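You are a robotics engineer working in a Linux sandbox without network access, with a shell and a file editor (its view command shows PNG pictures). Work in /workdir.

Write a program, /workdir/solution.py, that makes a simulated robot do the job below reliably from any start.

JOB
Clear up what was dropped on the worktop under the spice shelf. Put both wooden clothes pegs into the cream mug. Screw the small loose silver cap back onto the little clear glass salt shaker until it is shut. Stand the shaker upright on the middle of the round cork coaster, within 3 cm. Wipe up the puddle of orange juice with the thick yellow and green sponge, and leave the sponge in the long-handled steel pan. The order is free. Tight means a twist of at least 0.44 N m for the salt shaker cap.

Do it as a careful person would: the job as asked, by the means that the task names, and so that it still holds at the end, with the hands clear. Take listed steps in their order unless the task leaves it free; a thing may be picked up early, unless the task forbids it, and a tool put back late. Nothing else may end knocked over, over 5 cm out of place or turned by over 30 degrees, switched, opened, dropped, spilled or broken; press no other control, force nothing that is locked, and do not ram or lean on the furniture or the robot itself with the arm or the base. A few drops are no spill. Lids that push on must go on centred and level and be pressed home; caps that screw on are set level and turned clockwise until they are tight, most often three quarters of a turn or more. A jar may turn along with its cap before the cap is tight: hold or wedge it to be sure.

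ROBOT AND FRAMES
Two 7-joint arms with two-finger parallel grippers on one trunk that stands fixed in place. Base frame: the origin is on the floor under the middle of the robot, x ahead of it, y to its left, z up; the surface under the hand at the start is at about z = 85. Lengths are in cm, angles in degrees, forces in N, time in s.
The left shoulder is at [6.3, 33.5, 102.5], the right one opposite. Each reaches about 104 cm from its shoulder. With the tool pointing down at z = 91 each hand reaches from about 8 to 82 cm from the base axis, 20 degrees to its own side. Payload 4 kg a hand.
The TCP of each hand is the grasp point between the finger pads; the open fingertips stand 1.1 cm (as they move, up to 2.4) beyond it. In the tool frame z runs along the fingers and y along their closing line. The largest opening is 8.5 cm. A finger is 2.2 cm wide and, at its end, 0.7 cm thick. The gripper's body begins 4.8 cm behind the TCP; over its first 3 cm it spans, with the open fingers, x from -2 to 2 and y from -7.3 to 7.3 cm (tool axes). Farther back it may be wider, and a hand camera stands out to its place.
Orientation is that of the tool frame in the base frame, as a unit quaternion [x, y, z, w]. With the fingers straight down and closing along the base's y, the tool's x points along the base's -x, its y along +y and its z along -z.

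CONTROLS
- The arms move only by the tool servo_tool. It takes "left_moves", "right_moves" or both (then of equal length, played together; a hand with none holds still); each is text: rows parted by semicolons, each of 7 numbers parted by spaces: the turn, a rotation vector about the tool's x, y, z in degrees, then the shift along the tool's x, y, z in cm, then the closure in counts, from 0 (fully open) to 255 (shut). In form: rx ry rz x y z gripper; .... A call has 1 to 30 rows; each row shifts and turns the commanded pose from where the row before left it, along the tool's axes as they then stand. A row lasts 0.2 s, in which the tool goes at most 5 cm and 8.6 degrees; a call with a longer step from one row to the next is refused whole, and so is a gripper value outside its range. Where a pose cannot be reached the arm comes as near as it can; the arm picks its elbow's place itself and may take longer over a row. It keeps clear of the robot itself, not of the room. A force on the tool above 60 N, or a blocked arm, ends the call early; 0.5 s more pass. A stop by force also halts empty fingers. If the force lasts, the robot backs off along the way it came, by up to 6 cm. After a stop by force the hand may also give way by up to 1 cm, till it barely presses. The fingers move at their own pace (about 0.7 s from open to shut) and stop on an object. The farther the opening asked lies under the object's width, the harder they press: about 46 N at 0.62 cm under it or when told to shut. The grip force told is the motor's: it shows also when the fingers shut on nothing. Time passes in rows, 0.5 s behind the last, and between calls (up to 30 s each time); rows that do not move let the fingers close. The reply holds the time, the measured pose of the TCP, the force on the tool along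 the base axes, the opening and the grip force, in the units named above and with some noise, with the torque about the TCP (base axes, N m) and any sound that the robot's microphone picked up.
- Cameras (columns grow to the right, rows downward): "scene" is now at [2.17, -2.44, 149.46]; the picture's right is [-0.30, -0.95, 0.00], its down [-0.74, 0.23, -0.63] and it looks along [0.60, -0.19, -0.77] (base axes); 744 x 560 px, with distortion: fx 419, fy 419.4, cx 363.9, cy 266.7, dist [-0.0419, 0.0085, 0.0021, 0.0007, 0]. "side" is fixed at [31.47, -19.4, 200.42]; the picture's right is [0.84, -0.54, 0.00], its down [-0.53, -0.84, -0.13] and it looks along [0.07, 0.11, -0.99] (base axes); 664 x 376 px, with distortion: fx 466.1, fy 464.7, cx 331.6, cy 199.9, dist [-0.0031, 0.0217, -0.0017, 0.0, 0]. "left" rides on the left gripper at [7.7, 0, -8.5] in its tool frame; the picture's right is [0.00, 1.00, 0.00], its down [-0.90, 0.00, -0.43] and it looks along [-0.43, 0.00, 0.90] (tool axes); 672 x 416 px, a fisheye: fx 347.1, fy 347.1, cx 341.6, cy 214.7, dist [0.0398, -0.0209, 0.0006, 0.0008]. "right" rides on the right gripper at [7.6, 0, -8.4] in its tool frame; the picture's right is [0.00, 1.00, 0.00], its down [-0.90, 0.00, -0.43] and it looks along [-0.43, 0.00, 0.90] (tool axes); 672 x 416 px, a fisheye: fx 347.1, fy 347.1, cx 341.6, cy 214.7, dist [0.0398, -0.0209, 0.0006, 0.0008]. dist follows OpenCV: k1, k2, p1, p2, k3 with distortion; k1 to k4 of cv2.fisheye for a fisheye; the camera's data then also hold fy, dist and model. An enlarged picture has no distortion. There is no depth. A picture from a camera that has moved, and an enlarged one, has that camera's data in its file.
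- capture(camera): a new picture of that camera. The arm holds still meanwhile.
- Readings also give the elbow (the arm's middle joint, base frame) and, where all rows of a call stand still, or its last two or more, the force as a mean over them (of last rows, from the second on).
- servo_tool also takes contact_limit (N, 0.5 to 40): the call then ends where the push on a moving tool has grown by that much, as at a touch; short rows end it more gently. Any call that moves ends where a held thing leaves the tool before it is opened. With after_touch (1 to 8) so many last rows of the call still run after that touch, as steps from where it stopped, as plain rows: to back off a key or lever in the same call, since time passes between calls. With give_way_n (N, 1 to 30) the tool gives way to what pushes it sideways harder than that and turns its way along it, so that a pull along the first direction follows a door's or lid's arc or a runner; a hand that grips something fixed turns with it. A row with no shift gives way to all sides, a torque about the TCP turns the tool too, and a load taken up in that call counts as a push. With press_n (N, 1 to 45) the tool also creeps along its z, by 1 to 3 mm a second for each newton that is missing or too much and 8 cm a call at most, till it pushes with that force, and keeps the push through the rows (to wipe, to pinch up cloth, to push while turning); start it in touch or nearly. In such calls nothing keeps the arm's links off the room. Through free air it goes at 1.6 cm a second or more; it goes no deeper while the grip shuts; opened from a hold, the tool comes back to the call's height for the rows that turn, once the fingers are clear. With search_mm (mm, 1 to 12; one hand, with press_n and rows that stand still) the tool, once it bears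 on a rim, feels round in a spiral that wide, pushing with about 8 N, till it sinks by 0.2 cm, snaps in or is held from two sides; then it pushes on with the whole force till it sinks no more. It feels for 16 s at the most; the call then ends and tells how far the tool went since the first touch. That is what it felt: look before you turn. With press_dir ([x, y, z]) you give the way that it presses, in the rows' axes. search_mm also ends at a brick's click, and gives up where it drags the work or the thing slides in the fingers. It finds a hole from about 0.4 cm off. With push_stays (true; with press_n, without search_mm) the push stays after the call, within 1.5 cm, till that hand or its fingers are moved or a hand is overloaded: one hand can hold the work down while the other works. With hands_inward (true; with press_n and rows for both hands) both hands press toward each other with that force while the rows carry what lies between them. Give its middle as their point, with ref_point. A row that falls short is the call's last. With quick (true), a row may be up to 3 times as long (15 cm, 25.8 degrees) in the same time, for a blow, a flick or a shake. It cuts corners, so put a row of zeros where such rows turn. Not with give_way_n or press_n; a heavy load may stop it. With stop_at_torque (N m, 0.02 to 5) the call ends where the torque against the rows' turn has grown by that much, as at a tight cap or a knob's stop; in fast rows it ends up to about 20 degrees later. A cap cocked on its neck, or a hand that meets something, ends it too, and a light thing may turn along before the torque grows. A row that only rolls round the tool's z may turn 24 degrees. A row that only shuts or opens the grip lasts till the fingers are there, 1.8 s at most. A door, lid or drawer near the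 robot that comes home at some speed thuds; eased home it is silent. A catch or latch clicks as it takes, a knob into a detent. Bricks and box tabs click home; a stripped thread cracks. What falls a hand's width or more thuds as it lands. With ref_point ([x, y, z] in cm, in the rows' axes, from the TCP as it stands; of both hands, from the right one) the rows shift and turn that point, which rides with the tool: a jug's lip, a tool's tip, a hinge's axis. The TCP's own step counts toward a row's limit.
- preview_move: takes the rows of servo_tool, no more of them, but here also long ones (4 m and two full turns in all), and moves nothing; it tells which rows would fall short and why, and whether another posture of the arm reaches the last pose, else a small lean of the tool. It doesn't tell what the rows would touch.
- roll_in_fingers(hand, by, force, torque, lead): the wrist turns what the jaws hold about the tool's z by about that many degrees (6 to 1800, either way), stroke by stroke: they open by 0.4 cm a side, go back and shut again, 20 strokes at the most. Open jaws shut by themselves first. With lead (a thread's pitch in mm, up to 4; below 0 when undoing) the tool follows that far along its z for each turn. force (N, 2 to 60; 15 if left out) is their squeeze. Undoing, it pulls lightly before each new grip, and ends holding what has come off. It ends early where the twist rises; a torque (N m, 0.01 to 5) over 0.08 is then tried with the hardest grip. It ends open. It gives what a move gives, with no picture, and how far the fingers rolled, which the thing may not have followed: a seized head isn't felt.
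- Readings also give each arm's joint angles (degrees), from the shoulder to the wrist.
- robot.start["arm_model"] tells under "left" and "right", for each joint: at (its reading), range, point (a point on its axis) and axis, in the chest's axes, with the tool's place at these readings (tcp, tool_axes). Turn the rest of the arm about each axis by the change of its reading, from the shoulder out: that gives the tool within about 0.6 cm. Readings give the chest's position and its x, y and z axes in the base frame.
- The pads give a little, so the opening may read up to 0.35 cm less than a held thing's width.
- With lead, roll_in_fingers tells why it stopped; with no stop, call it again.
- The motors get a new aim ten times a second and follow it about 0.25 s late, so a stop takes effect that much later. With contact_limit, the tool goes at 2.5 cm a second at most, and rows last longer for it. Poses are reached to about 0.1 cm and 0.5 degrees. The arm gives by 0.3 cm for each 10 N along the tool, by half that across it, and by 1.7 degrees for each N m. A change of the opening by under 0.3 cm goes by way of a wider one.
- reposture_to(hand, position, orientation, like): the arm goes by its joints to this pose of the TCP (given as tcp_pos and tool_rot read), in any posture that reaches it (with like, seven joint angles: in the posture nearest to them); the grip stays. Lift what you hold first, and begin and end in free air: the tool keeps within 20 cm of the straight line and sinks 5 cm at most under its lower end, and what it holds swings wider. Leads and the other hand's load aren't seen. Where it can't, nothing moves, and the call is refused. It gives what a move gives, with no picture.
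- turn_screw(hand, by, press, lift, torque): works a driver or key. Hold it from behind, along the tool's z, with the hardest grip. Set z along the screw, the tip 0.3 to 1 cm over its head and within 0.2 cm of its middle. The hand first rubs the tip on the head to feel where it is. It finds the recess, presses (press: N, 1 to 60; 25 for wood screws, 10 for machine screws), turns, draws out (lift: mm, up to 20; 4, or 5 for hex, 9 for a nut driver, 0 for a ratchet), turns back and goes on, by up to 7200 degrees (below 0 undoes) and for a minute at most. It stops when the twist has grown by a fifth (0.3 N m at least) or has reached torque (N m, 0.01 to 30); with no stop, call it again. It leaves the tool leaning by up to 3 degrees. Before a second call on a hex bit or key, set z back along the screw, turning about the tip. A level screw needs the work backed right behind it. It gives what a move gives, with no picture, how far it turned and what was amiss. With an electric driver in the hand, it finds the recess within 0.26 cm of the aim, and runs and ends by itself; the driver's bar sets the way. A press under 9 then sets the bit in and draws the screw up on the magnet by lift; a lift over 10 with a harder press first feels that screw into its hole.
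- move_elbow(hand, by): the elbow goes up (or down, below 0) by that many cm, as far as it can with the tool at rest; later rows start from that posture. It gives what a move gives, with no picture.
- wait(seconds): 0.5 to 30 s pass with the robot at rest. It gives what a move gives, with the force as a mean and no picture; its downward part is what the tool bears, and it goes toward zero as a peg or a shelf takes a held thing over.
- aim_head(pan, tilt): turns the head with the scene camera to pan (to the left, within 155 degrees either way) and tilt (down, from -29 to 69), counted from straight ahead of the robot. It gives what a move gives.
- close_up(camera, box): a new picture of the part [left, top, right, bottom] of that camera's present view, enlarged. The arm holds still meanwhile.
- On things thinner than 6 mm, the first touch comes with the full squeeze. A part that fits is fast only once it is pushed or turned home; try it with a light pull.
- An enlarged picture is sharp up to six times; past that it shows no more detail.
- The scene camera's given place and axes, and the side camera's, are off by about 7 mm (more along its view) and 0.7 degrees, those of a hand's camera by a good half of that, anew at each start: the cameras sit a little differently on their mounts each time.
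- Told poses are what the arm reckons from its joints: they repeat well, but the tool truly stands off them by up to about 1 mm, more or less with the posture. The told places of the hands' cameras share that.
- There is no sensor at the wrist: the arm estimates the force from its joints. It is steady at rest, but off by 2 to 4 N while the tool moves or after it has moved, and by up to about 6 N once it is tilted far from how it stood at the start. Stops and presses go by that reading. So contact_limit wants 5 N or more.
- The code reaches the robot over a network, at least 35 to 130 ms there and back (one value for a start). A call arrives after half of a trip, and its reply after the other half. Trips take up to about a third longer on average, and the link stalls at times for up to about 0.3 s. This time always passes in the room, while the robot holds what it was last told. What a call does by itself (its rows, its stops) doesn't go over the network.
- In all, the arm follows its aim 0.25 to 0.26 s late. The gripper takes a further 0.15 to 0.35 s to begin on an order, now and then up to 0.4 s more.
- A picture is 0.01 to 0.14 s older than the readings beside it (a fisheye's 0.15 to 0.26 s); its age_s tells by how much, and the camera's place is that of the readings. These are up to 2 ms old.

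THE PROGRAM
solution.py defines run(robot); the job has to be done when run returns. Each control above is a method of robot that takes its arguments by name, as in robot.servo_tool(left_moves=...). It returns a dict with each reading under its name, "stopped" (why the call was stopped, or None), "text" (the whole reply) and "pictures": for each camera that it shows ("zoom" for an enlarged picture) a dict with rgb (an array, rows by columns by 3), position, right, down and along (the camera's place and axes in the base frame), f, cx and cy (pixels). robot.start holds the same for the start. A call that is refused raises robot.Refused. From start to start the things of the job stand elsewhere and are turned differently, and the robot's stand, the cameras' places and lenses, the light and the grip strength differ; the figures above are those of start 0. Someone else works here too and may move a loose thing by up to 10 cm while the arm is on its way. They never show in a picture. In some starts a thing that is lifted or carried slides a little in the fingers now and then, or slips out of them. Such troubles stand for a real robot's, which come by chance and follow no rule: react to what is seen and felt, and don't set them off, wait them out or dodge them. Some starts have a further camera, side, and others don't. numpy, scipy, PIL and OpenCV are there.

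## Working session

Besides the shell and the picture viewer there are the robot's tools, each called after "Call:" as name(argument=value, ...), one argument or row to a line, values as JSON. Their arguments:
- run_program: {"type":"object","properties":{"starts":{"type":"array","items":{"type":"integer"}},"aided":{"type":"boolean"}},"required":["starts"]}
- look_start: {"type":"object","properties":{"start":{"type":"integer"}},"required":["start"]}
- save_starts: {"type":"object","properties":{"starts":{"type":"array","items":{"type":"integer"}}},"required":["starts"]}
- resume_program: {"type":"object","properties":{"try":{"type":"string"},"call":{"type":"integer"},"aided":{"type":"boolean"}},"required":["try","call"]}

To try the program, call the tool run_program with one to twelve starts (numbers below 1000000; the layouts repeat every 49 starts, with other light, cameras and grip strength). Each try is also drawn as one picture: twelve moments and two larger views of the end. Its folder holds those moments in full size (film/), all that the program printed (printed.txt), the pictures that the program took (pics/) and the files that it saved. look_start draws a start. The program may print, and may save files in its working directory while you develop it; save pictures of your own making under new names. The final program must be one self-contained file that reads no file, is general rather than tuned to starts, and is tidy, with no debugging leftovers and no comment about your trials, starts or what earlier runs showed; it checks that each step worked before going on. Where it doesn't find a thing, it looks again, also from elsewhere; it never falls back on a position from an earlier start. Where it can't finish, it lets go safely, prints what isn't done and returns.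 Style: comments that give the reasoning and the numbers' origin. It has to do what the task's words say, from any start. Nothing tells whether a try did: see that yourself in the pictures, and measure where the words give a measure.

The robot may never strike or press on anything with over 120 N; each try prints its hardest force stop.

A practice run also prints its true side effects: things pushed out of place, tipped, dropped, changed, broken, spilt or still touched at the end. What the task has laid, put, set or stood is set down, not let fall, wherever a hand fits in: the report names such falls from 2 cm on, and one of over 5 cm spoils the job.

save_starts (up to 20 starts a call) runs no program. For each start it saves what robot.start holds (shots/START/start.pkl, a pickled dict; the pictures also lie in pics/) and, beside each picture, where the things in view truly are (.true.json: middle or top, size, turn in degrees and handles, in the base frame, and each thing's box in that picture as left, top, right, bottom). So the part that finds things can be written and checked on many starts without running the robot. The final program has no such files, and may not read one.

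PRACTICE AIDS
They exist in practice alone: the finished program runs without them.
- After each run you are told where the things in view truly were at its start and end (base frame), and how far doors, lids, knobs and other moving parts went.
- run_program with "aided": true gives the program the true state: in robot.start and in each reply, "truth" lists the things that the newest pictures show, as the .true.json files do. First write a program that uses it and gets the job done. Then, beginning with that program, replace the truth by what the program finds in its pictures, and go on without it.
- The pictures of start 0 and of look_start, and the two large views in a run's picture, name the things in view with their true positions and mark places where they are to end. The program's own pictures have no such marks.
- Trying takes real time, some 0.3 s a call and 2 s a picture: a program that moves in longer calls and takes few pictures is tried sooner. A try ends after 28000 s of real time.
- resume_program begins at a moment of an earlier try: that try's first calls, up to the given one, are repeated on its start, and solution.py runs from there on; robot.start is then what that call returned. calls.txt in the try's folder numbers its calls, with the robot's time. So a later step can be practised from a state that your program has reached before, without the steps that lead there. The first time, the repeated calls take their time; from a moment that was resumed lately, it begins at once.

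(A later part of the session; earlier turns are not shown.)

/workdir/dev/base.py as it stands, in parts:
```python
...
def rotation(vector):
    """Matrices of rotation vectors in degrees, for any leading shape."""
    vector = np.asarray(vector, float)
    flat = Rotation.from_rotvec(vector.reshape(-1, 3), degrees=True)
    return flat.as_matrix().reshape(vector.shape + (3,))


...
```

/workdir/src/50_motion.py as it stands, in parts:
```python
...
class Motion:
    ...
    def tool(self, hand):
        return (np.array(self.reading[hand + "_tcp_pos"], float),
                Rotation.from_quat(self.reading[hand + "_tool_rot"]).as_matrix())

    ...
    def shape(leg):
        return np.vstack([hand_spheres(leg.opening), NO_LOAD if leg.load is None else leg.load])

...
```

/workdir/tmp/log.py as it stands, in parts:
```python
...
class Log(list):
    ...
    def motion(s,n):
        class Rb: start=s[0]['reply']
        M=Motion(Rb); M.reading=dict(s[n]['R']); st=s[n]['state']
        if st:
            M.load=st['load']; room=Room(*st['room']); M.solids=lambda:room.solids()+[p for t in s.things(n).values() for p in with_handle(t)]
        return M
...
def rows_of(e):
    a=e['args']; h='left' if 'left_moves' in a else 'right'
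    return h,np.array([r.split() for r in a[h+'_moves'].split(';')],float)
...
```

```bash
cd /workdir; ls runs | tail -40; ls runs/033_start26 runs/034*; cat tmp/t6.py; cat dev/exp_shaker2.py; cat tmp/mock.py
```

```text
016_start0
017_start0
018_start0
019_start0
020_start0
021_start0
022_start0
023_start0
024_start0
025_start0
026_start0
027_start0
028_start0
029_start0
029_start3
030_start0
030_start1
030_start2
030_start4
030_start5
030_start6
031_start10
031_start11
031_start12
031_start15
031_start16
031_start25
031_start26
031_start27
031_start29
031_start7
031_start8
031_start9
032_start16
032_start26
033_start16
033_start26
033_start4
033_start9
034_start9
runs/033_start26:
calls.txt
film
film.png
pics
printed.txt
solution.py

runs/034_start9:
calls.txt
film
film.png
pics
printed.txt
solution.py
from log import *
# every carry: opening, and the held thing's true place in the tool frame
kinds=sys.argv[1].split(',')
for run in sys.argv[2:]:
    L=Log(run); TT=truths(L); cur={}
    for n,e in enumerate(L):
        H=e['state'].get('holds',{}) if e['state'] else {}
        for h in HANDS:
            if h in H and kind_of(H[h]['solid']['name']) in kinds:
                k=kind_of(H[h]['solid']['name']); M=L.motion(n); p,R=M.tool(h)
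                if h not in cur:
                    t=min(TT[n][k],key=lambda t:np.linalg.norm(t[0]-p[:2])); P=H[h]['pose']
                    cur[h]=['%s %d %s %s L%.0f F%.0f w%.2f in%s:'%(run,n,k,h[0],np.linalg.norm(P[3:5]),e['R'][h+'_gripper_force'],H[h]['width'],((np.r_[t[0],t[1]]-P[:3])@axes_of(P)).round(1))]
                s='%.2f'%M.opening(h)
                if 'file' in e:
                    T=[t for t in e['reply'].get('truth',[]) if NAMES.get(t['name'])==k and 'centre' in t]
                    if T:
                        t=min(T,key=lambda t:np.linalg.norm(np.array(t['centre'])-p))
                        if np.linalg.norm(np.array(t['centre'])-p)<9: s='%s'%((np.array(t['centre'])-p)@R).round(1)+('t%s'%t['tilt'] if 'tilt' in t and k!='peg' else '')
                if s!=cur[h][-1]: cur[h].append(s)
            elif h in cur: print(' '.join(cur.pop(h))[:330])
    for h in cur: print(' '.join(cur[h])[:330])

def run(robot):
    np.set_printoptions(precision=2, suppress=True, linewidth=200)
    M = Motion(robot); res = {}
    T = {t["name"]: t for t in M.call("capture", camera="scene")["truth"] if "centre" in t}
    room = Room(85.0, -59.75)
    shaker = replace(SHAPES["shaker"], top=TABLE + 8.2).at(T["salt shaker"]["centre"][:2], TABLE)
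    sponge = SHAPES["sponge"].at(T["sponge"]["centre"][:2], TABLE)
    M.solids = lambda: room.solids() + [shaker, replace(sponge, half=(0, 0), radius=5)]
    hand = "left"
    for rep in range(20):
      for height, lean in ((4.6, 40), (4.6, 60), (5.4, 40), (4.6, 20)):
        poses = np.array([placed(make_pose(shaker.xy, 0, yaw, lean), [0, 0, 0.8], np.r_[shaker.xy, TABLE + height]) for yaw in (-45, -30)])
        legs = [Leg(shifted(backed(poses, 7.0), z=2.0), 6.6), Leg(poses, 6.6, touching=("shaker", "worktop"))]
        plan = M.plan(hand, legs)
        if not plan:
            print("no plan", height, lean); continue
        M.set_fingers(hand, 6.6); M.go(hand, plan.route); P = plan.poses[1]
        M.follow(hand, P, 1.0)
        o = [M.set_fingers(hand, 0)]
        for q in ([shifted(P, z=4)], [shifted(P, z=4, x=-3), shifted(P, z=4)] * 3):
            st = M.follow(hand, np.array(q), 3.0 if len(q) > 1 else 1.0); o.append(M.opening(hand))
        M.follow(hand, shifted(P, z=-0.3), 0.5, contact_limit=7)
        slid = M.pose(hand)[2] - P[2]
        res.setdefault((height, lean), []).append("%.1f" % slid + ("(%.2f>%.2f)" % (o[0], o[-1]) if slid > 0.25 or o[-1] < 3.5 else ""))
        M.set_fingers(hand, 6.6); M.follow(hand, plan.poses[0], 2.0)
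        if slid > 0.8 or o[-1] < 3.5:
            t = [t for t in M.call("capture", camera=hand)["truth"] if t["name"] == "salt shaker"]
            if not t or t[0].get("tilt", 0) > 20:
                print(res); return
            shaker = shaker.at(t[0]["centre"][:2], TABLE)
    for k, v in res.items(): print(k, " ".join(v))
"""Kinematic stand-in for the robot, with the eyes replaced by the saved truth: tests the planning alone."""
from lib import *
os.chdir('/workdir')
def truth(i):
    T={}
    for f in glob.glob(f'shots/{i}/pics/*.true.json'):
        for t in json.load(open(f))['things']:
            if 'centre' in t: T.setdefault(t['name'],{})[tuple(t['centre'])]=t
            elif 'top' in t and t['name']=='coaster': T.setdefault('coaster',{})[0]=dict(centre=t['top'])
    return {k:list(v.values()) for k,v in T.items()}
class Robot:
    class Refused(Exception): pass
    def __init__(s,i):
        s.start=pickle.load(open(f'shots/{i}/start.pkl','rb')); s.r={k:v for k,v in s.start.items() if k!='pictures'}; s.r['text']=''
        s.arms={h:Arm(s.start['arm_model'][h],s.start['chest position'],s.start['chest axes']) for h in HANDS}; s.turn=0
    def set(s,h,q):
        _,_,R,p=s.arms[h].forward(q[None]); s.r[h+'_joint angles']=q.tolist(); s.r[h+'_tcp_pos']=p[0].tolist(); s.r[h+'_tool_rot']=Rotation.from_matrix(R[0]).as_quat().tolist()
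    def servo_tool(s,**a):
        h='left' if 'left_moves' in a else 'right'; rows=np.array([r.split() for r in a[h+'_moves'].split(';')],float); assert len(rows)<=30
        q=np.array(s.r[h+'_joint angles']); p=np.array(s.r[h+'_tcp_pos']); R=Rotation.from_quat(s.r[h+'_tool_rot']).as_matrix()
        for r in rows:
            assert np.linalg.norm(r[3:6])<=5 and np.linalg.norm(r[:3])<=8.6
            p=p+R@r[3:6]; R=R@rotation(r[:3]); q=s.arms[h].follow(q[None],R[None],p[None],3)[0]
            if s.arms[h].slack(q)<0: sys.modules['lib'].print('  LIMIT',h,q.round())
            if 'stop_at_torque' in a: s.turn+=r[2]
        if a.get('press_n')==5: p=p+[0,0,95.35-p[2]]
        if a.get('press_n') in(4.5,12): p=p+[0,0,94.6-p[2]]
        q=s.arms[h].follow(q[None],R[None],p[None],3)[0]
        s.set(h,q); o=FULL_OPENING*(1-rows[-1,6]/255); f=0
        if abs(o-s.r[h+'_opening'])>0.05 and s.r[h+'_gripper_force']<1 or o>s.r[h+'_opening']+0.05:
            near=min(s.job.eyes.things.values(),key=lambda t:t.beside(p),default=None)
            if near and near.beside(p)<3 and p[2]<near.top+4 and kind_of(near.name) in GRIPS:
                w={'peg':1.3,'cap':3.64,'shaker':3.88 if p[2]<93 else 3.64,'sponge':3.95}[kind_of(near.name)]
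                if o<w: o,f=w,40
            s.r[h+'_opening'],s.r[h+'_gripper_force']=o,f
        for k in HANDS: s.r[k+'_wrist_torque']=[0,0,-0.7*(s.turn>270)]
        if 'press_dir' in a: s.wiped=True
        s.r['t']+=0.2*len(rows)+0.6; s.r['stopped']='the torque grew' if 'stop_at_torque' in a and s.turn>260 else None; return dict(s.r)
    def wait(s,seconds): return dict(s.r)
    def reposture_to(s,hand,position,orientation,like): s.set(hand,np.array(like)); return dict(s.r)
def scatter(E,seed):
    g=np.random.default_rng(seed); R=E.room; T=E.things; old=dict(T)
    for k in ('mug','pan','peg 1','peg 2','sponge','shaker','coaster','carton'): del T[k]
    juice=Solid('j',E.puddle,86,radius=3.4,bottom=85)
    for k,(d0,d1,y0,y1) in dict(carton=(7.5,15,37,43),pan=(8,31,11,41),mug=(14,43,56,86),coaster=(34,57,6,42),sponge=(32,57,23,57),shaker=(26,60,30,67),**{'peg 1':(13,60,27,80),'peg 2':(13,60,27,80)}).items():
        for n in range(10000):
            t=replace(old[k],xy=np.array([R.back-g.uniform(d0,d1),R.side+g.uniform(y0,y1)]),yaw=0 if k=='carton' else g.uniform(-180,180))
            G=Grid.around(t.xy,23,0.4).xy.reshape(-1,2); P=np.vstack([G[p.beside(G)<0] for p in with_handle(t)]); P=np.c_[P,0*P]
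            if all((o.beside(P)-P[:,3]).min()>(0.3 if 'wall' in o.name else 2.0) for o in [p for x in T.values() for p in with_handle(x)]+[juice]+R.solids()[:2]): break
        T[k]=t
def setup(i):
    seed=i; i%=30 if i<100 else 25
    T=truth(i); r=Robot(i); job=Job(r); r.job=job; E=job.eyes; r.wiped=False
    E.room=Room(min((85,90,100),key=lambda b:abs(b-E.room.back)),min((-49.5,-54.6,-59.7),key=lambda b:abs(b-E.room.side)))
    def put(n,xy,yaw=0): E.things[n]=replace(SHAPES[kind_of(n)],name=n,xy=np.array(xy[:2],float),yaw=yaw)
    def survey():
        for h in HANDS: E.park(h)
        if E.wary:
            for n,k in(('cap','salt shaker cap'),('coaster','coaster'),('mug','mug'),('pan','milk pan'),('shaker','salt shaker'),('sponge','sponge'),('pad','scouring pad'),('carton','long life milk carton'),('bottle','sunflower oil bottle')):
                if k not in T:
                    d={'coaster':[36,E.room.side+9],'bottle':[E.room.back-7.5,E.room.side+69.7],'carton':[E.room.back-10,E.room.side+38],'cap':[32,1],'pad':[30,14]}[n]; put(n,d); continue
                t=T[k][0]; c=np.array(t['centre'][:2]); yaw=t.get('yaw',0) if n in('mug','pan','pad') else 0
                if n=='mug': c=c-1.9*heading(yaw)
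                if n=='pan': c=c-7.3*heading(yaw)
                if n=='sponge':
                    C=np.array(t['corners']); e=max((C[1]-C[0],C[2]-C[1]),key=np.linalg.norm); yaw=bearing(e)
                put(n,c,yaw)
            for k,t in enumerate(T['clothes peg']): put('peg %d'%(k+1),t['centre'],t['yaw'])
            E.puddle=np.array([E.room.back-22.3,E.room.side+54]); E.juice=E.puddle+3.4*heading(np.arange(0,360,10)).T
            if seed>=100: scatter(E,seed)
        E.wary=False
    E.survey=survey; E.check=lambda *a:None; E.has_left=lambda *a:False; E.look=E.zoom=lambda *a:None; E.seek=lambda *a:(0,None)
    def fj(v): E.juice=np.zeros((0,2))
    E.find_juice=fj
    return job,r
def mock(i):
    job,r=setup(i)
    H=job.hands; pk,dr=H.pick,H.drop
    def pick(n,*a):
        h=pk(n,*a); p=H.holds[h].pose; log.append('%s %s L%.0f y%.0f'%(n,h[0],np.linalg.norm(p[3:5]),p[5])); return h
    def drop(h,*a):
        hold=H.holds[h]; pl=dr(h,*a); p=pl.poses[1]; z=(hold.load[:,:3]@axes_of(p).T+p[:3])[:,2].min()-hold.load[0,3]
        log[-1]+=' ->L%.0f y%.0f z%.1f'%(np.linalg.norm(p[3:5]),p[5],z); return pl
    tg=job.tighten; rb=H.rub
    def rub(h,w,push,sp):
        if h not in H.holds:
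            p=job.motion.pose(h); t=min((t for t in job.eyes.things.values() if 'peg' in t.name),key=lambda t:t.beside(p)); t.xy=t.xy+w[0][:2]-p[:2]; log.append('drag %s %s L%.0f y%.0f'%(h[0],(w[0][:2]-p[:2]).round(),np.linalg.norm(p[3:5]),p[5]))
        rb(h,w,push,sp)
    H.rub=rub
    def tighten(h,s,st): log.append('hold y%.0f top %.0f-%.0f'%(job.motion.pose(other_hand(h))[5],s[5],st)); tg(h,s,st)
    H.pick,H.drop,job.tighten=pick,drop,tighten; log=[]
    import builtins,lib; P=builtins.print
    lib.print=lambda *a:(log.append('!!'+str(a)) if 'Trouble' in str(a[0]) or 'LIMIT' in str(a[0]) or 'Putting' in str(a[0]) else None)
    t=time.time(); left=job.run(); lib.print=P
    print(i,left,'%.0fs/%.0fs'%(r.r['t'],time.time()-t),' | '.join(log),flush=True)
if __name__=='__main__':
    for i in sys.argv[1:]: mock(int(i))
```

View /workdir/runs/033_start26/film.png

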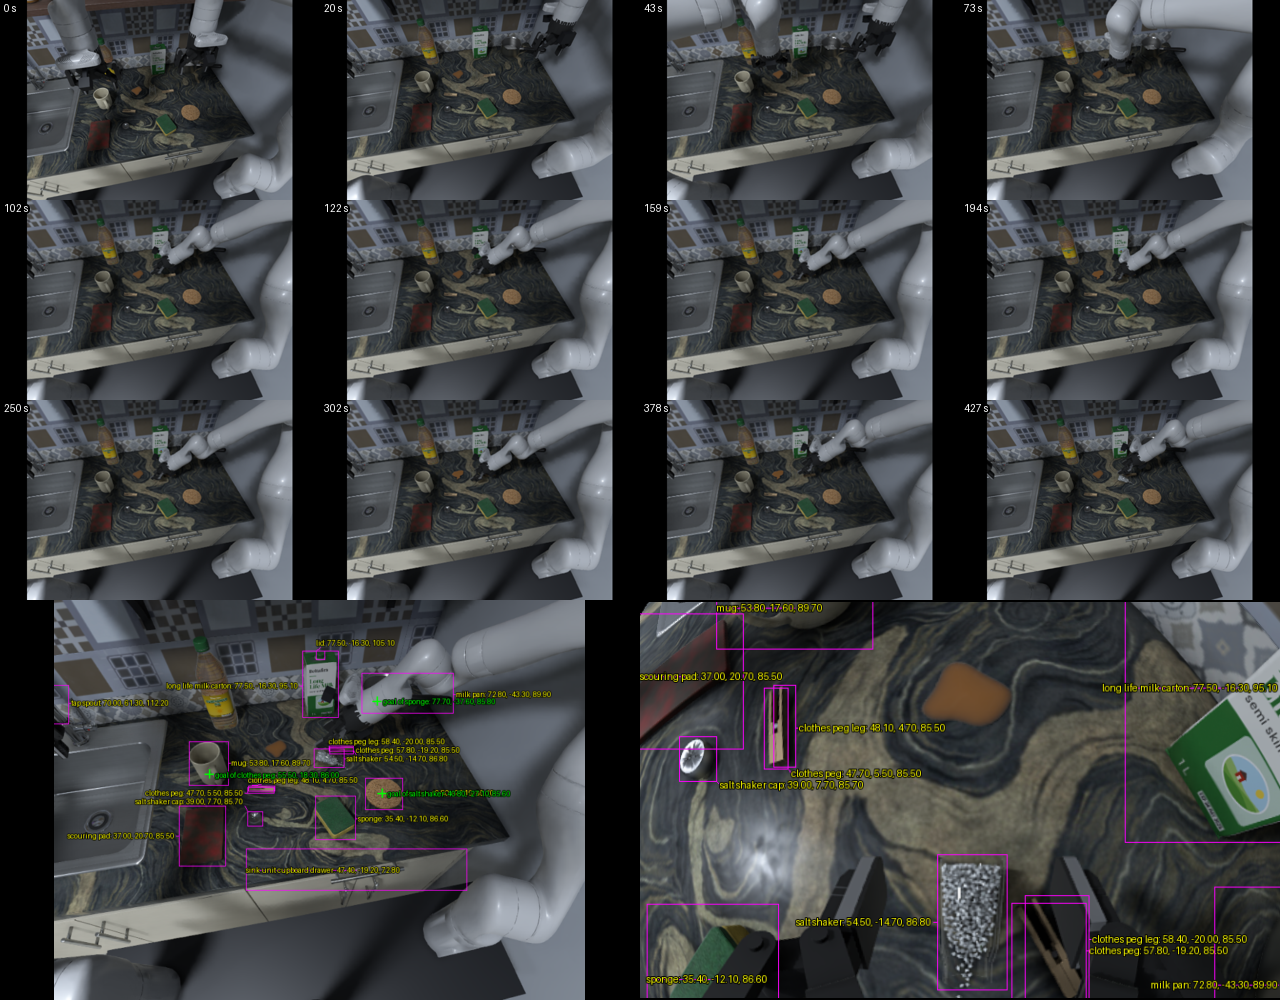

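```bash
cd /workdir; cat runs/033_start26/printed.txt | head -30; ls runs/033_start26/pics runs/034_start9/pics | tail -20; cd tmp; export OMP_NUM_THREADS=1; cat > t22.py <<'E'
from log import *
# heights at which the shaker was carried
for run in sorted(os.listdir('../runs')):
    if run[:3] not in ('030','031'): continue
    L=Log(run); cur=None
    for n,e in enumerate(L):
        H=e['state'].get('holds',{}) if e['state'] else {}
        hs=[h for h in H if H[h]['solid']['name']=='shaker']
        if hs and e['name']=='servo_tool' and hs[0]+'_moves' in e['args']:
            h=hs[0]; _,rows=rows_of(e); p,R=L.motion(n-1).tool(h); zs=[]
            for r in rows: p=p+R@r[3:6]; R=R@rotation(r[:3]); zs.append(p[2]-H[h]['pose'][2])
            if cur is None: cur=[run,H[h]['pose'][:2].round(),0,e['R']['t']]
            cur[2]=max(cur[2],max(zs)); last=p; t=e['R']['t']
        elif not hs and cur: print(*cur[:2],last[:2].round(),'max lift %.1f  %.0fs'%(cur[2],t-cur[3])); cur=None
E
python3 t22.py
```

```text
stop stopped in row 1 (right hand): the held thing left the tool; the commanded pose is now the measured one t axes: [[1.0, 0.0, 0.0001], [0.0, 1.0, 0.0], [-0.0001, 0.0, 1.0]]
head pan, tilt: [-10.5, 55.3]
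stopped in row 1 (right hand): the held thing left the tool; the commanded pose is now the measured one
6 0 F 45 [3.88, 0.0, 0.0, 0.0] [{'name': 'salt shaker', 'centre': [54.5, -14.7, 86.8], 'size': [4.2, 4.2, 7.8], 'yaw': 142.0, 'tilt': 95, 'foot_top_z': [83.6, 90.0]}]
{(3.0, 40, 0): ['0.7(3.84)', '0.0', '0.3(3.91)', '0.4(3.88)', '0.4(3.84)', '-0.0', '-0.0(0.00)'], (3.0, 40, 3.6): ['-0.0', '0.1', '0.0', '-0.1', '0.4(3.80)', '0.0']}
052_zoom.json
052_zoom.png
053_zoom.json
053_zoom.png
054_zoom.json
054_zoom.png
055_zoom.json
055_zoom.png
058_right.json
058_right.png
059_zoom.json
059_zoom.png
219_right.json
219_right.png

runs/034_start9/pics:
228_scene.json
228_scene.png
383_left.json
383_left.png
030_start0 [ 32. -10.] [ 37. -45.] max lift 10.0  7s
030_start1 [43. 10.] [ 44. -44.] max lift 9.8  10s
030_start2 [32. -3.] [ 34. -44.] max lift 17.7  10s
030_start4 [46. 10.] [ 33. -28.] max lift 9.7  9s
030_start5 [26.  1.] [ 40. -22.] max lift 2.2  6s
030_start6 [35. -5.] [ 39. -42.] max lift 2.2  7s
031_start10 [ 27. -25.] [ 47. -50.] max lift 2.2  7s
031_start11 [39. -9.] [37. -9.] max lift 16.0  8s
031_start11 [37. -9.] [32. -9.] max lift 1.6  4s
031_start11 [32. -9.] [ 36. -44.] max lift 17.6  9s
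031_start12 [ 26. -17.] [ 51. -18.] max lift 9.9  8s
031_start15 [47.  1.] [ 32. -28.] max lift 9.8  8s
031_start25 [ 62. -14.] [ 47. -37.] max lift 9.7  7s
031_start27 [37.  6.] [ 40. -26.] max lift 9.7  8s
031_start29 [50.  4.] [ 36. -38.] max lift 2.2  8s
031_start7 [41.  7.] [ 33. -22.] max lift 9.7  8s
031_start8 [45.  8.] [ 28. -35.] max lift 9.8  8s
031_start9 [41. -5.] [41. -5.] max lift 22.6  20s
031_start9 [41. -5.] [ 31. -43.] max lift 17.7  9s
```

```bash
cd /workdir; python3 -c "
import cv2,numpy as np
a=cv2.imread('runs/033_start26/pics/219_right.png'); b=cv2.imread('runs/034_start9/pics/383_left.png'); c=cv2.imread('runs/033_start26/pics/059_zoom.png'); d=cv2.imread('runs/033_start26/pics/058_right.png')
print(a.shape,b.shape,c.shape)
c=cv2.resize(c,a.shape[1::-1])
cv2.imwrite('tmp/a.png',np.vstack([np.hstack([a,b]),np.hstack([c,d])]))"
```

```text
(416, 672, 3) (416, 672, 3) (672, 672, 3)
```

View /workdir/tmp/a.png

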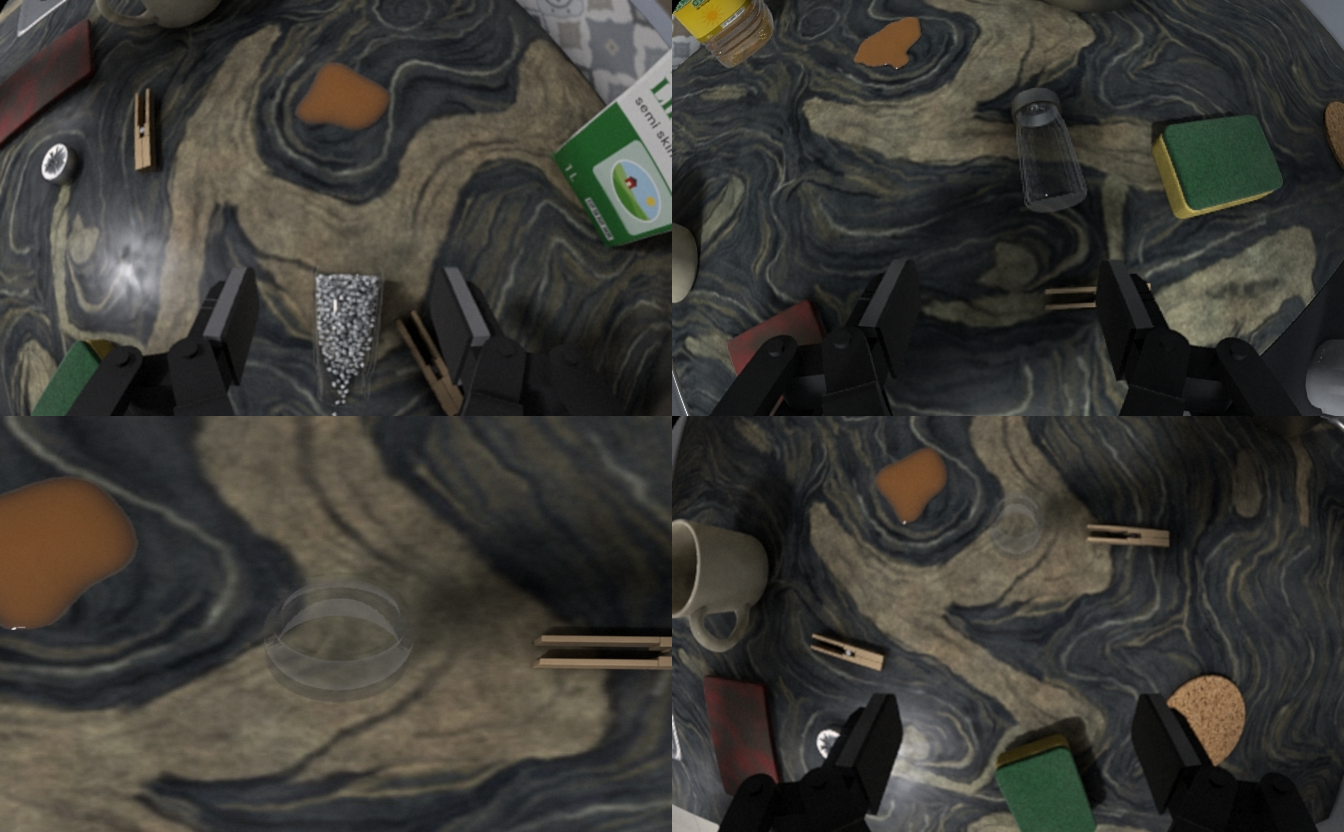

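```bash
cd /workdir; for r in runs/032* runs/033* runs/034*; do echo $r; grep -v '^stop\|^head' $r/printed.txt | cut -c1-420; done; cat dev/exp_shaker.py | sed -n 1,60p
```

```text
runs/032_start16
right h 4.6 lean 40 asked 0 F 42 [3.72 3.72 3.72 3.72] touch at -0.00 yaw -30
right h 3.6 lean 40 asked 0 F 42 [3.88 3.88 3.88 3.84] touch at 0.26 yaw -30
right h 3.0 lean 40 asked 0 F 42 [3.96 3.96 3.96 3.96] touch at 0.05 yaw -30
right h 3.0 lean 20 asked 0 F 42 [3.96 3.96 3.96 3.96] touch at -0.04 yaw -45
right h 3.3 lean 60 asked 0 F 41 [3.88 3.8  3.8  3.8 ] touch at 0.63 yaw -30
right h 4.6 lean 40 asked 3.4 F 12 [3.72 3.72 3.72 3.72] touch at -0.00 yaw -30
right h 3.0 lean 40 asked 3.5 F 25 [3.96 3.96 3.96 3.96] touch at 0.02 yaw -30
right h 4.6 lean 40 asked 0 F 42 [3.72 3.72 3.72 3.72] touch at -0.01 yaw -30
right h 3.6 lean 40 asked 0 F 41 [3.88 3.88 3.88 3.88] touch at -0.00 yaw -30
right h 3.0 lean 40 asked 0 F 42 [3.96 3.96 3.96 3.96] touch at -0.03 yaw -30
right h 3.0 lean 20 asked 0 F 42 [3.96 3.96 3.96 3.92] touch at 0.11 yaw -45
right h 3.3 lean 60 asked 0 F 41 [3.92 3.92 3.92 3.92] touch at -0.01 yaw -30
right h 4.6 lean 40 asked 3.4 F 16 [3.72 3.72 3.72 3.72] touch at -0.03 yaw -30
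right h 3.0 lean 40 asked 3.5 F 24 [3.92 3.92 3.48 3.48] touch at 1.09 yaw -30
The shaker is 3 cm from where it was.
right h 4.6 lean 40 asked 0 F 42 [3.76 3.76 3.76 3.76] touch at -0.04 yaw -30
right h 3.6 lean 40 asked 0 F 41 [3.92 3.92 3.92 3.92] touch at -0.07 yaw -45
right h 3.0 lean 40 asked 0 F 41 [4. 4. 4. 4.] touch at -0.03 yaw -45
right h 3.0 lean 20 asked 0 F 41 [3.96 3.96 3.96 3.96] touch at 0.02 yaw -45
right h 3.3 lean 60 asked 0 F 42 [3.92 3.92 3.92 3.92] touch at 0.05 yaw -30
right h 4.6 lean 40 asked 3.4 F 16 [3.72 3.72 3.72 3.72] touch at 0.02 yaw -30
right h 3.0 lean 40 asked 3.5 F 24 [3.96 3.92 3.92 3.84] touch at 0.62 yaw -45
runs/032_start26
right h 4.6 lean 40 asked 0 F 44 [3.72 3.72 3.72 3.72] touch at -0.00 yaw 60
right h 3.6 lean 40 asked 0 F 44 [3.88 3.88 3.88 3.8 ] touch at 0.45 yaw 60
right h 3.0 lean 40 asked 0 F 45 [3.95 3.95 3.95 3.91] touch at 0.24 yaw 60
right h 3.0 lean 20 asked 0 F 45 [3.91 3.91 3.91 3.91] touch at -0.03 yaw 60
right h 3.3 lean 60 asked 0 F 45 [3.95 3.95 3.65 3.65] touch at 1.55 yaw 75
right h 4.6 lean 40 asked 3.4 F 13 [3.72 3.72 3.72 3.72] touch at -0.06 yaw 75
right h 3.0 lean 40 asked 3.5 F 22 [3.99 3.99 3.99 3.99] touch at -0.05 yaw 75
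right h 4.6 lean 40 asked 0 F 45 [3.72 3.72 3.5  3.5 ] touch at 1.61 yaw 75
right h 3.6 lean 40 asked 0 F 44 [3.88 3.88 3.88 3.88] touch at 0.01 yaw 75
right h 3.0 lean 40 asked 0 F 45 [3.95 3.95 3.95 3.95] touch at 0.05 yaw 75
right h 3.0 lean 20 asked 0 F 44 [3.95 3.95 3.95 3.95] touch at -0.03 yaw 60
right h 3.3 lean 60 asked 0 F 45 [3.88 3.88 3.72 3.72] touch at 1.55 yaw 75
right h 4.6 lean 40 asked 3.4 F 13 [3.72 3.72 3.72 3.72] touch at 0.01 yaw 75
right h 3.0 lean 40 asked 3.5 F 19 [3.95 3.95 3.95 3.95] touch at 0.28 yaw 75
right h 4.6 lean 40 asked 0 F 45 [3.69 3.69 3.69 3.69] touch at -0.02 yaw 75
right h 3.6 lean 40 asked 0 F 45 [3.8 3.8 3.8 3.8] touch at 0.04 yaw 75
right h 3.0 lean 40 asked 0 F 45 [3.91 3.91 3.91 3.91] touch at 0.02 yaw 75
right h 3.0 lean 20 asked 0 F 45 [3.95 3.95 3.95 3.95] touch at -0.03 yaw 60
right h 3.3 lean 60 asked 0 F 45 [3.91 3.91 3.91 3.91] touch at -0.04 yaw 75
right h 4.6 lean 40 asked 3.4 F 9 [3.65 3.65 3.65 3.65] touch at -0.03 yaw 75
right h 3.0 lean 40 asked 3.5 F 17 [3.91 3.91 3.91 3.91] touch at -0.02 yaw 75
runs/033_start16
5 0 F 41 [3.96, 3.56, 3.48, 3.48] [{'name': 'salt shaker', 'centre': [60.3, -22.5, 88.9], 'size': [4.2, 4.2, 7.8], 'yaw': -86.0, 'tilt': 0, 'foot_top_z': [85.0, 92.8]}]
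10 0 F 41 [3.96, 3.32, 3.32, 3.32] [{'name': 'salt shaker', 'centre': [60.1, -22.3, 88.9], 'size': [4.2, 4.2, 7.8], 'yaw': -75.0, 'tilt': 0, 'foot_top_z': [85.0, 92.8]}]
11 0 F 42 [4.0, 3.69, 3.69, 3.69] [{'name': 'salt shaker', 'centre': [60.1, -22.2, 88.9], 'size': [4.2, 4.2, 7.8], 'yaw': -69.0, 'tilt': 0, 'foot_top_z': [85.0, 92.8]}]
(3.0, 40, 0) 0.0 0.9(3.80) 0.0 -0.0 -0.1 3.2(3.48) -0.0 0.4(3.88) 0.0 0.2 4.1(3.32) 1.9(3.69) 0.4(3.92) 0.0 -0.0 -0.0
(3.0, 40, 3.6) 0.1 -0.0 0.0 -0.1 0.3(3.92) 0.5(3.88) 0.5(3.88) 0.1 0.0 -0.0 0.2 0.5(3.88) 0.3(3.92) 0.0 0.0 0.5(3.76)
runs/033_start26
6 0 F 45 [3.88, 0.0, 0.0, 0.0] [{'name': 'salt shaker', 'centre': [54.5, -14.7, 86.8], 'size': [4.2, 4.2, 7.8], 'yaw': 142.0, 'tilt': 95, 'foot_top_z': [83.6, 90.0]}]
{(3.0, 40, 0): ['0.7(3.84)', '0.0', '0.3(3.91)', '0.4(3.88)', '0.4(3.84)', '-0.0', '-0.0(0.00)'], (3.0, 40, 3.6): ['-0.0', '0.1', '0.0', '-0.1', '0.4(3.80)', '0.0']}
runs/033_start4
(3.0, 40, 0) -0.0 0.1 -0.0 0.0 -0.1 0.1 0.0 -0.0 0.0 -0.0 0.0 0.0 -0.1 0.0 -0.0 -0.1
(3.0, 40, 3.6) 0.0 0.1 -0.0 0.1 -0.0 0.0 0.0 -0.1 0.1 0.0 -0.0 0.0 -0.1 0.0 0.1 -0.1
runs/033_start9
12 3.6 F 3 [3.67, 3.67, 3.67, 3.67] [{'name': 'salt shaker', 'centre': [41.3, -4.6, 88.9], 'size': [4.2, 4.2, 7.8], 'yaw': -18.0, 'tilt': 0, 'foot_top_z': [85.0, 92.8]}]
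(3.0, 40, 0) 0.1 0.8(3.84) -0.0 0.4(3.89) 0.0 0.1 0.2 0.4(3.89) 0.2 0.2 -0.0 0.0 -0.1 0.1 -0.0 0.1
(3.0, 40, 3.6) 0.1 0.1 0.4(3.89) 0.2 -0.0 0.1 -0.0 0.0 0.0 -0.0 -0.0 -0.1 -0.1(3.67) 0.0 1.1(3.76) 0.0
runs/034_start9
no plan 4.6 60
no plan 4.6 60
no plan 4.6 60
no plan 4.6 60
no plan 4.6 60
{(4.6, 40): ['0.1', '0.1', '-0.0', '0.0', '0.1', '-0.4(3.67>0.00)'], (5.4, 40): ['0.0', '0.0', '0.1', '0.1', '0.1'], (4.6, 20): ['-0.0', '0.0', '-0.0', '0.0', '0.1']}

def run(robot):
    np.set_printoptions(precision=2, suppress=True, linewidth=200)
    job = Job(robot); E, M, H = job.eyes, job.motion, job.hands
    E.survey(); shaker = E.things["shaker"]
    hand = None; res = {}
    for rep in range(16):
      for height, lean, asked in ((3.0, 40, 0), (3.0, 40, 3.6)):
        poses = np.array([placed(make_pose(shaker.xy, 0, yaw, lean), [0, 0, 0.8], np.r_[shaker.xy, TABLE + height]) for yaw in TURNS])
        legs = [Leg(shifted(backed(poses, 7.0), z=2.0), 6.6), Leg(poses, 6.6, touching=("shaker", "worktop")), Leg(shifted(poses, z=4, x=-3), 4.5, None, ("worktop",), ("shaker",))]
        plans = [p for p in (M.plan(h, legs) for h in ([hand] if hand else HANDS)) if p]
        if not plans:
            print("no plan", height, lean); continue
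        plan = min(plans, key=lambda p: p.cost); hand = plan.hand
        M.set_fingers(hand, 6.6); M.go(hand, plan.route); P = plan.poses[1]
        M.follow(hand, P, 1.0)
        o = [M.set_fingers(hand, asked)]; F = M.reading[hand + "_gripper_force"]
        for q in ([shifted(P, z=4)], [shifted(P, z=4, x=-3), shifted(P, z=4)] * 7, [shifted(P, z=4, x=-3), shifted(P, z=4)] * 7):
            st = M.follow(hand, np.array(q), 3.0 if len(q) > 1 else 1.0); o.append(M.opening(hand))
            if st: print("stop", st, M.reading["text"][-200:])
        M.follow(hand, shifted(P, z=-0.3), 0.5, contact_limit=7)
        slid = M.pose(hand)[2] - P[2]
        res.setdefault((height, lean, asked), []).append("%.1f" % slid + ("(%.2f)" % o[-1] if slid > 0.25 or o[-1] < 3.7 else ""))
        M.set_fingers(hand, 6.6); M.follow(hand, plan.poses[0], 2.0)
        if o[-1] < 3.7:
            t = [t for t in M.call("capture", camera=hand)["truth"] if t["name"] == "salt shaker"]
            print(rep, asked, "F %.0f" % F, o, t)
            if not t or t[0].get("tilt", 0) > 20:
                print(res); return
            shaker = E.things["shaker"] = shaker.at(t[0]["centre"][:2], TABLE)
    for k, v in res.items(): print(k, " ".join(v))
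```

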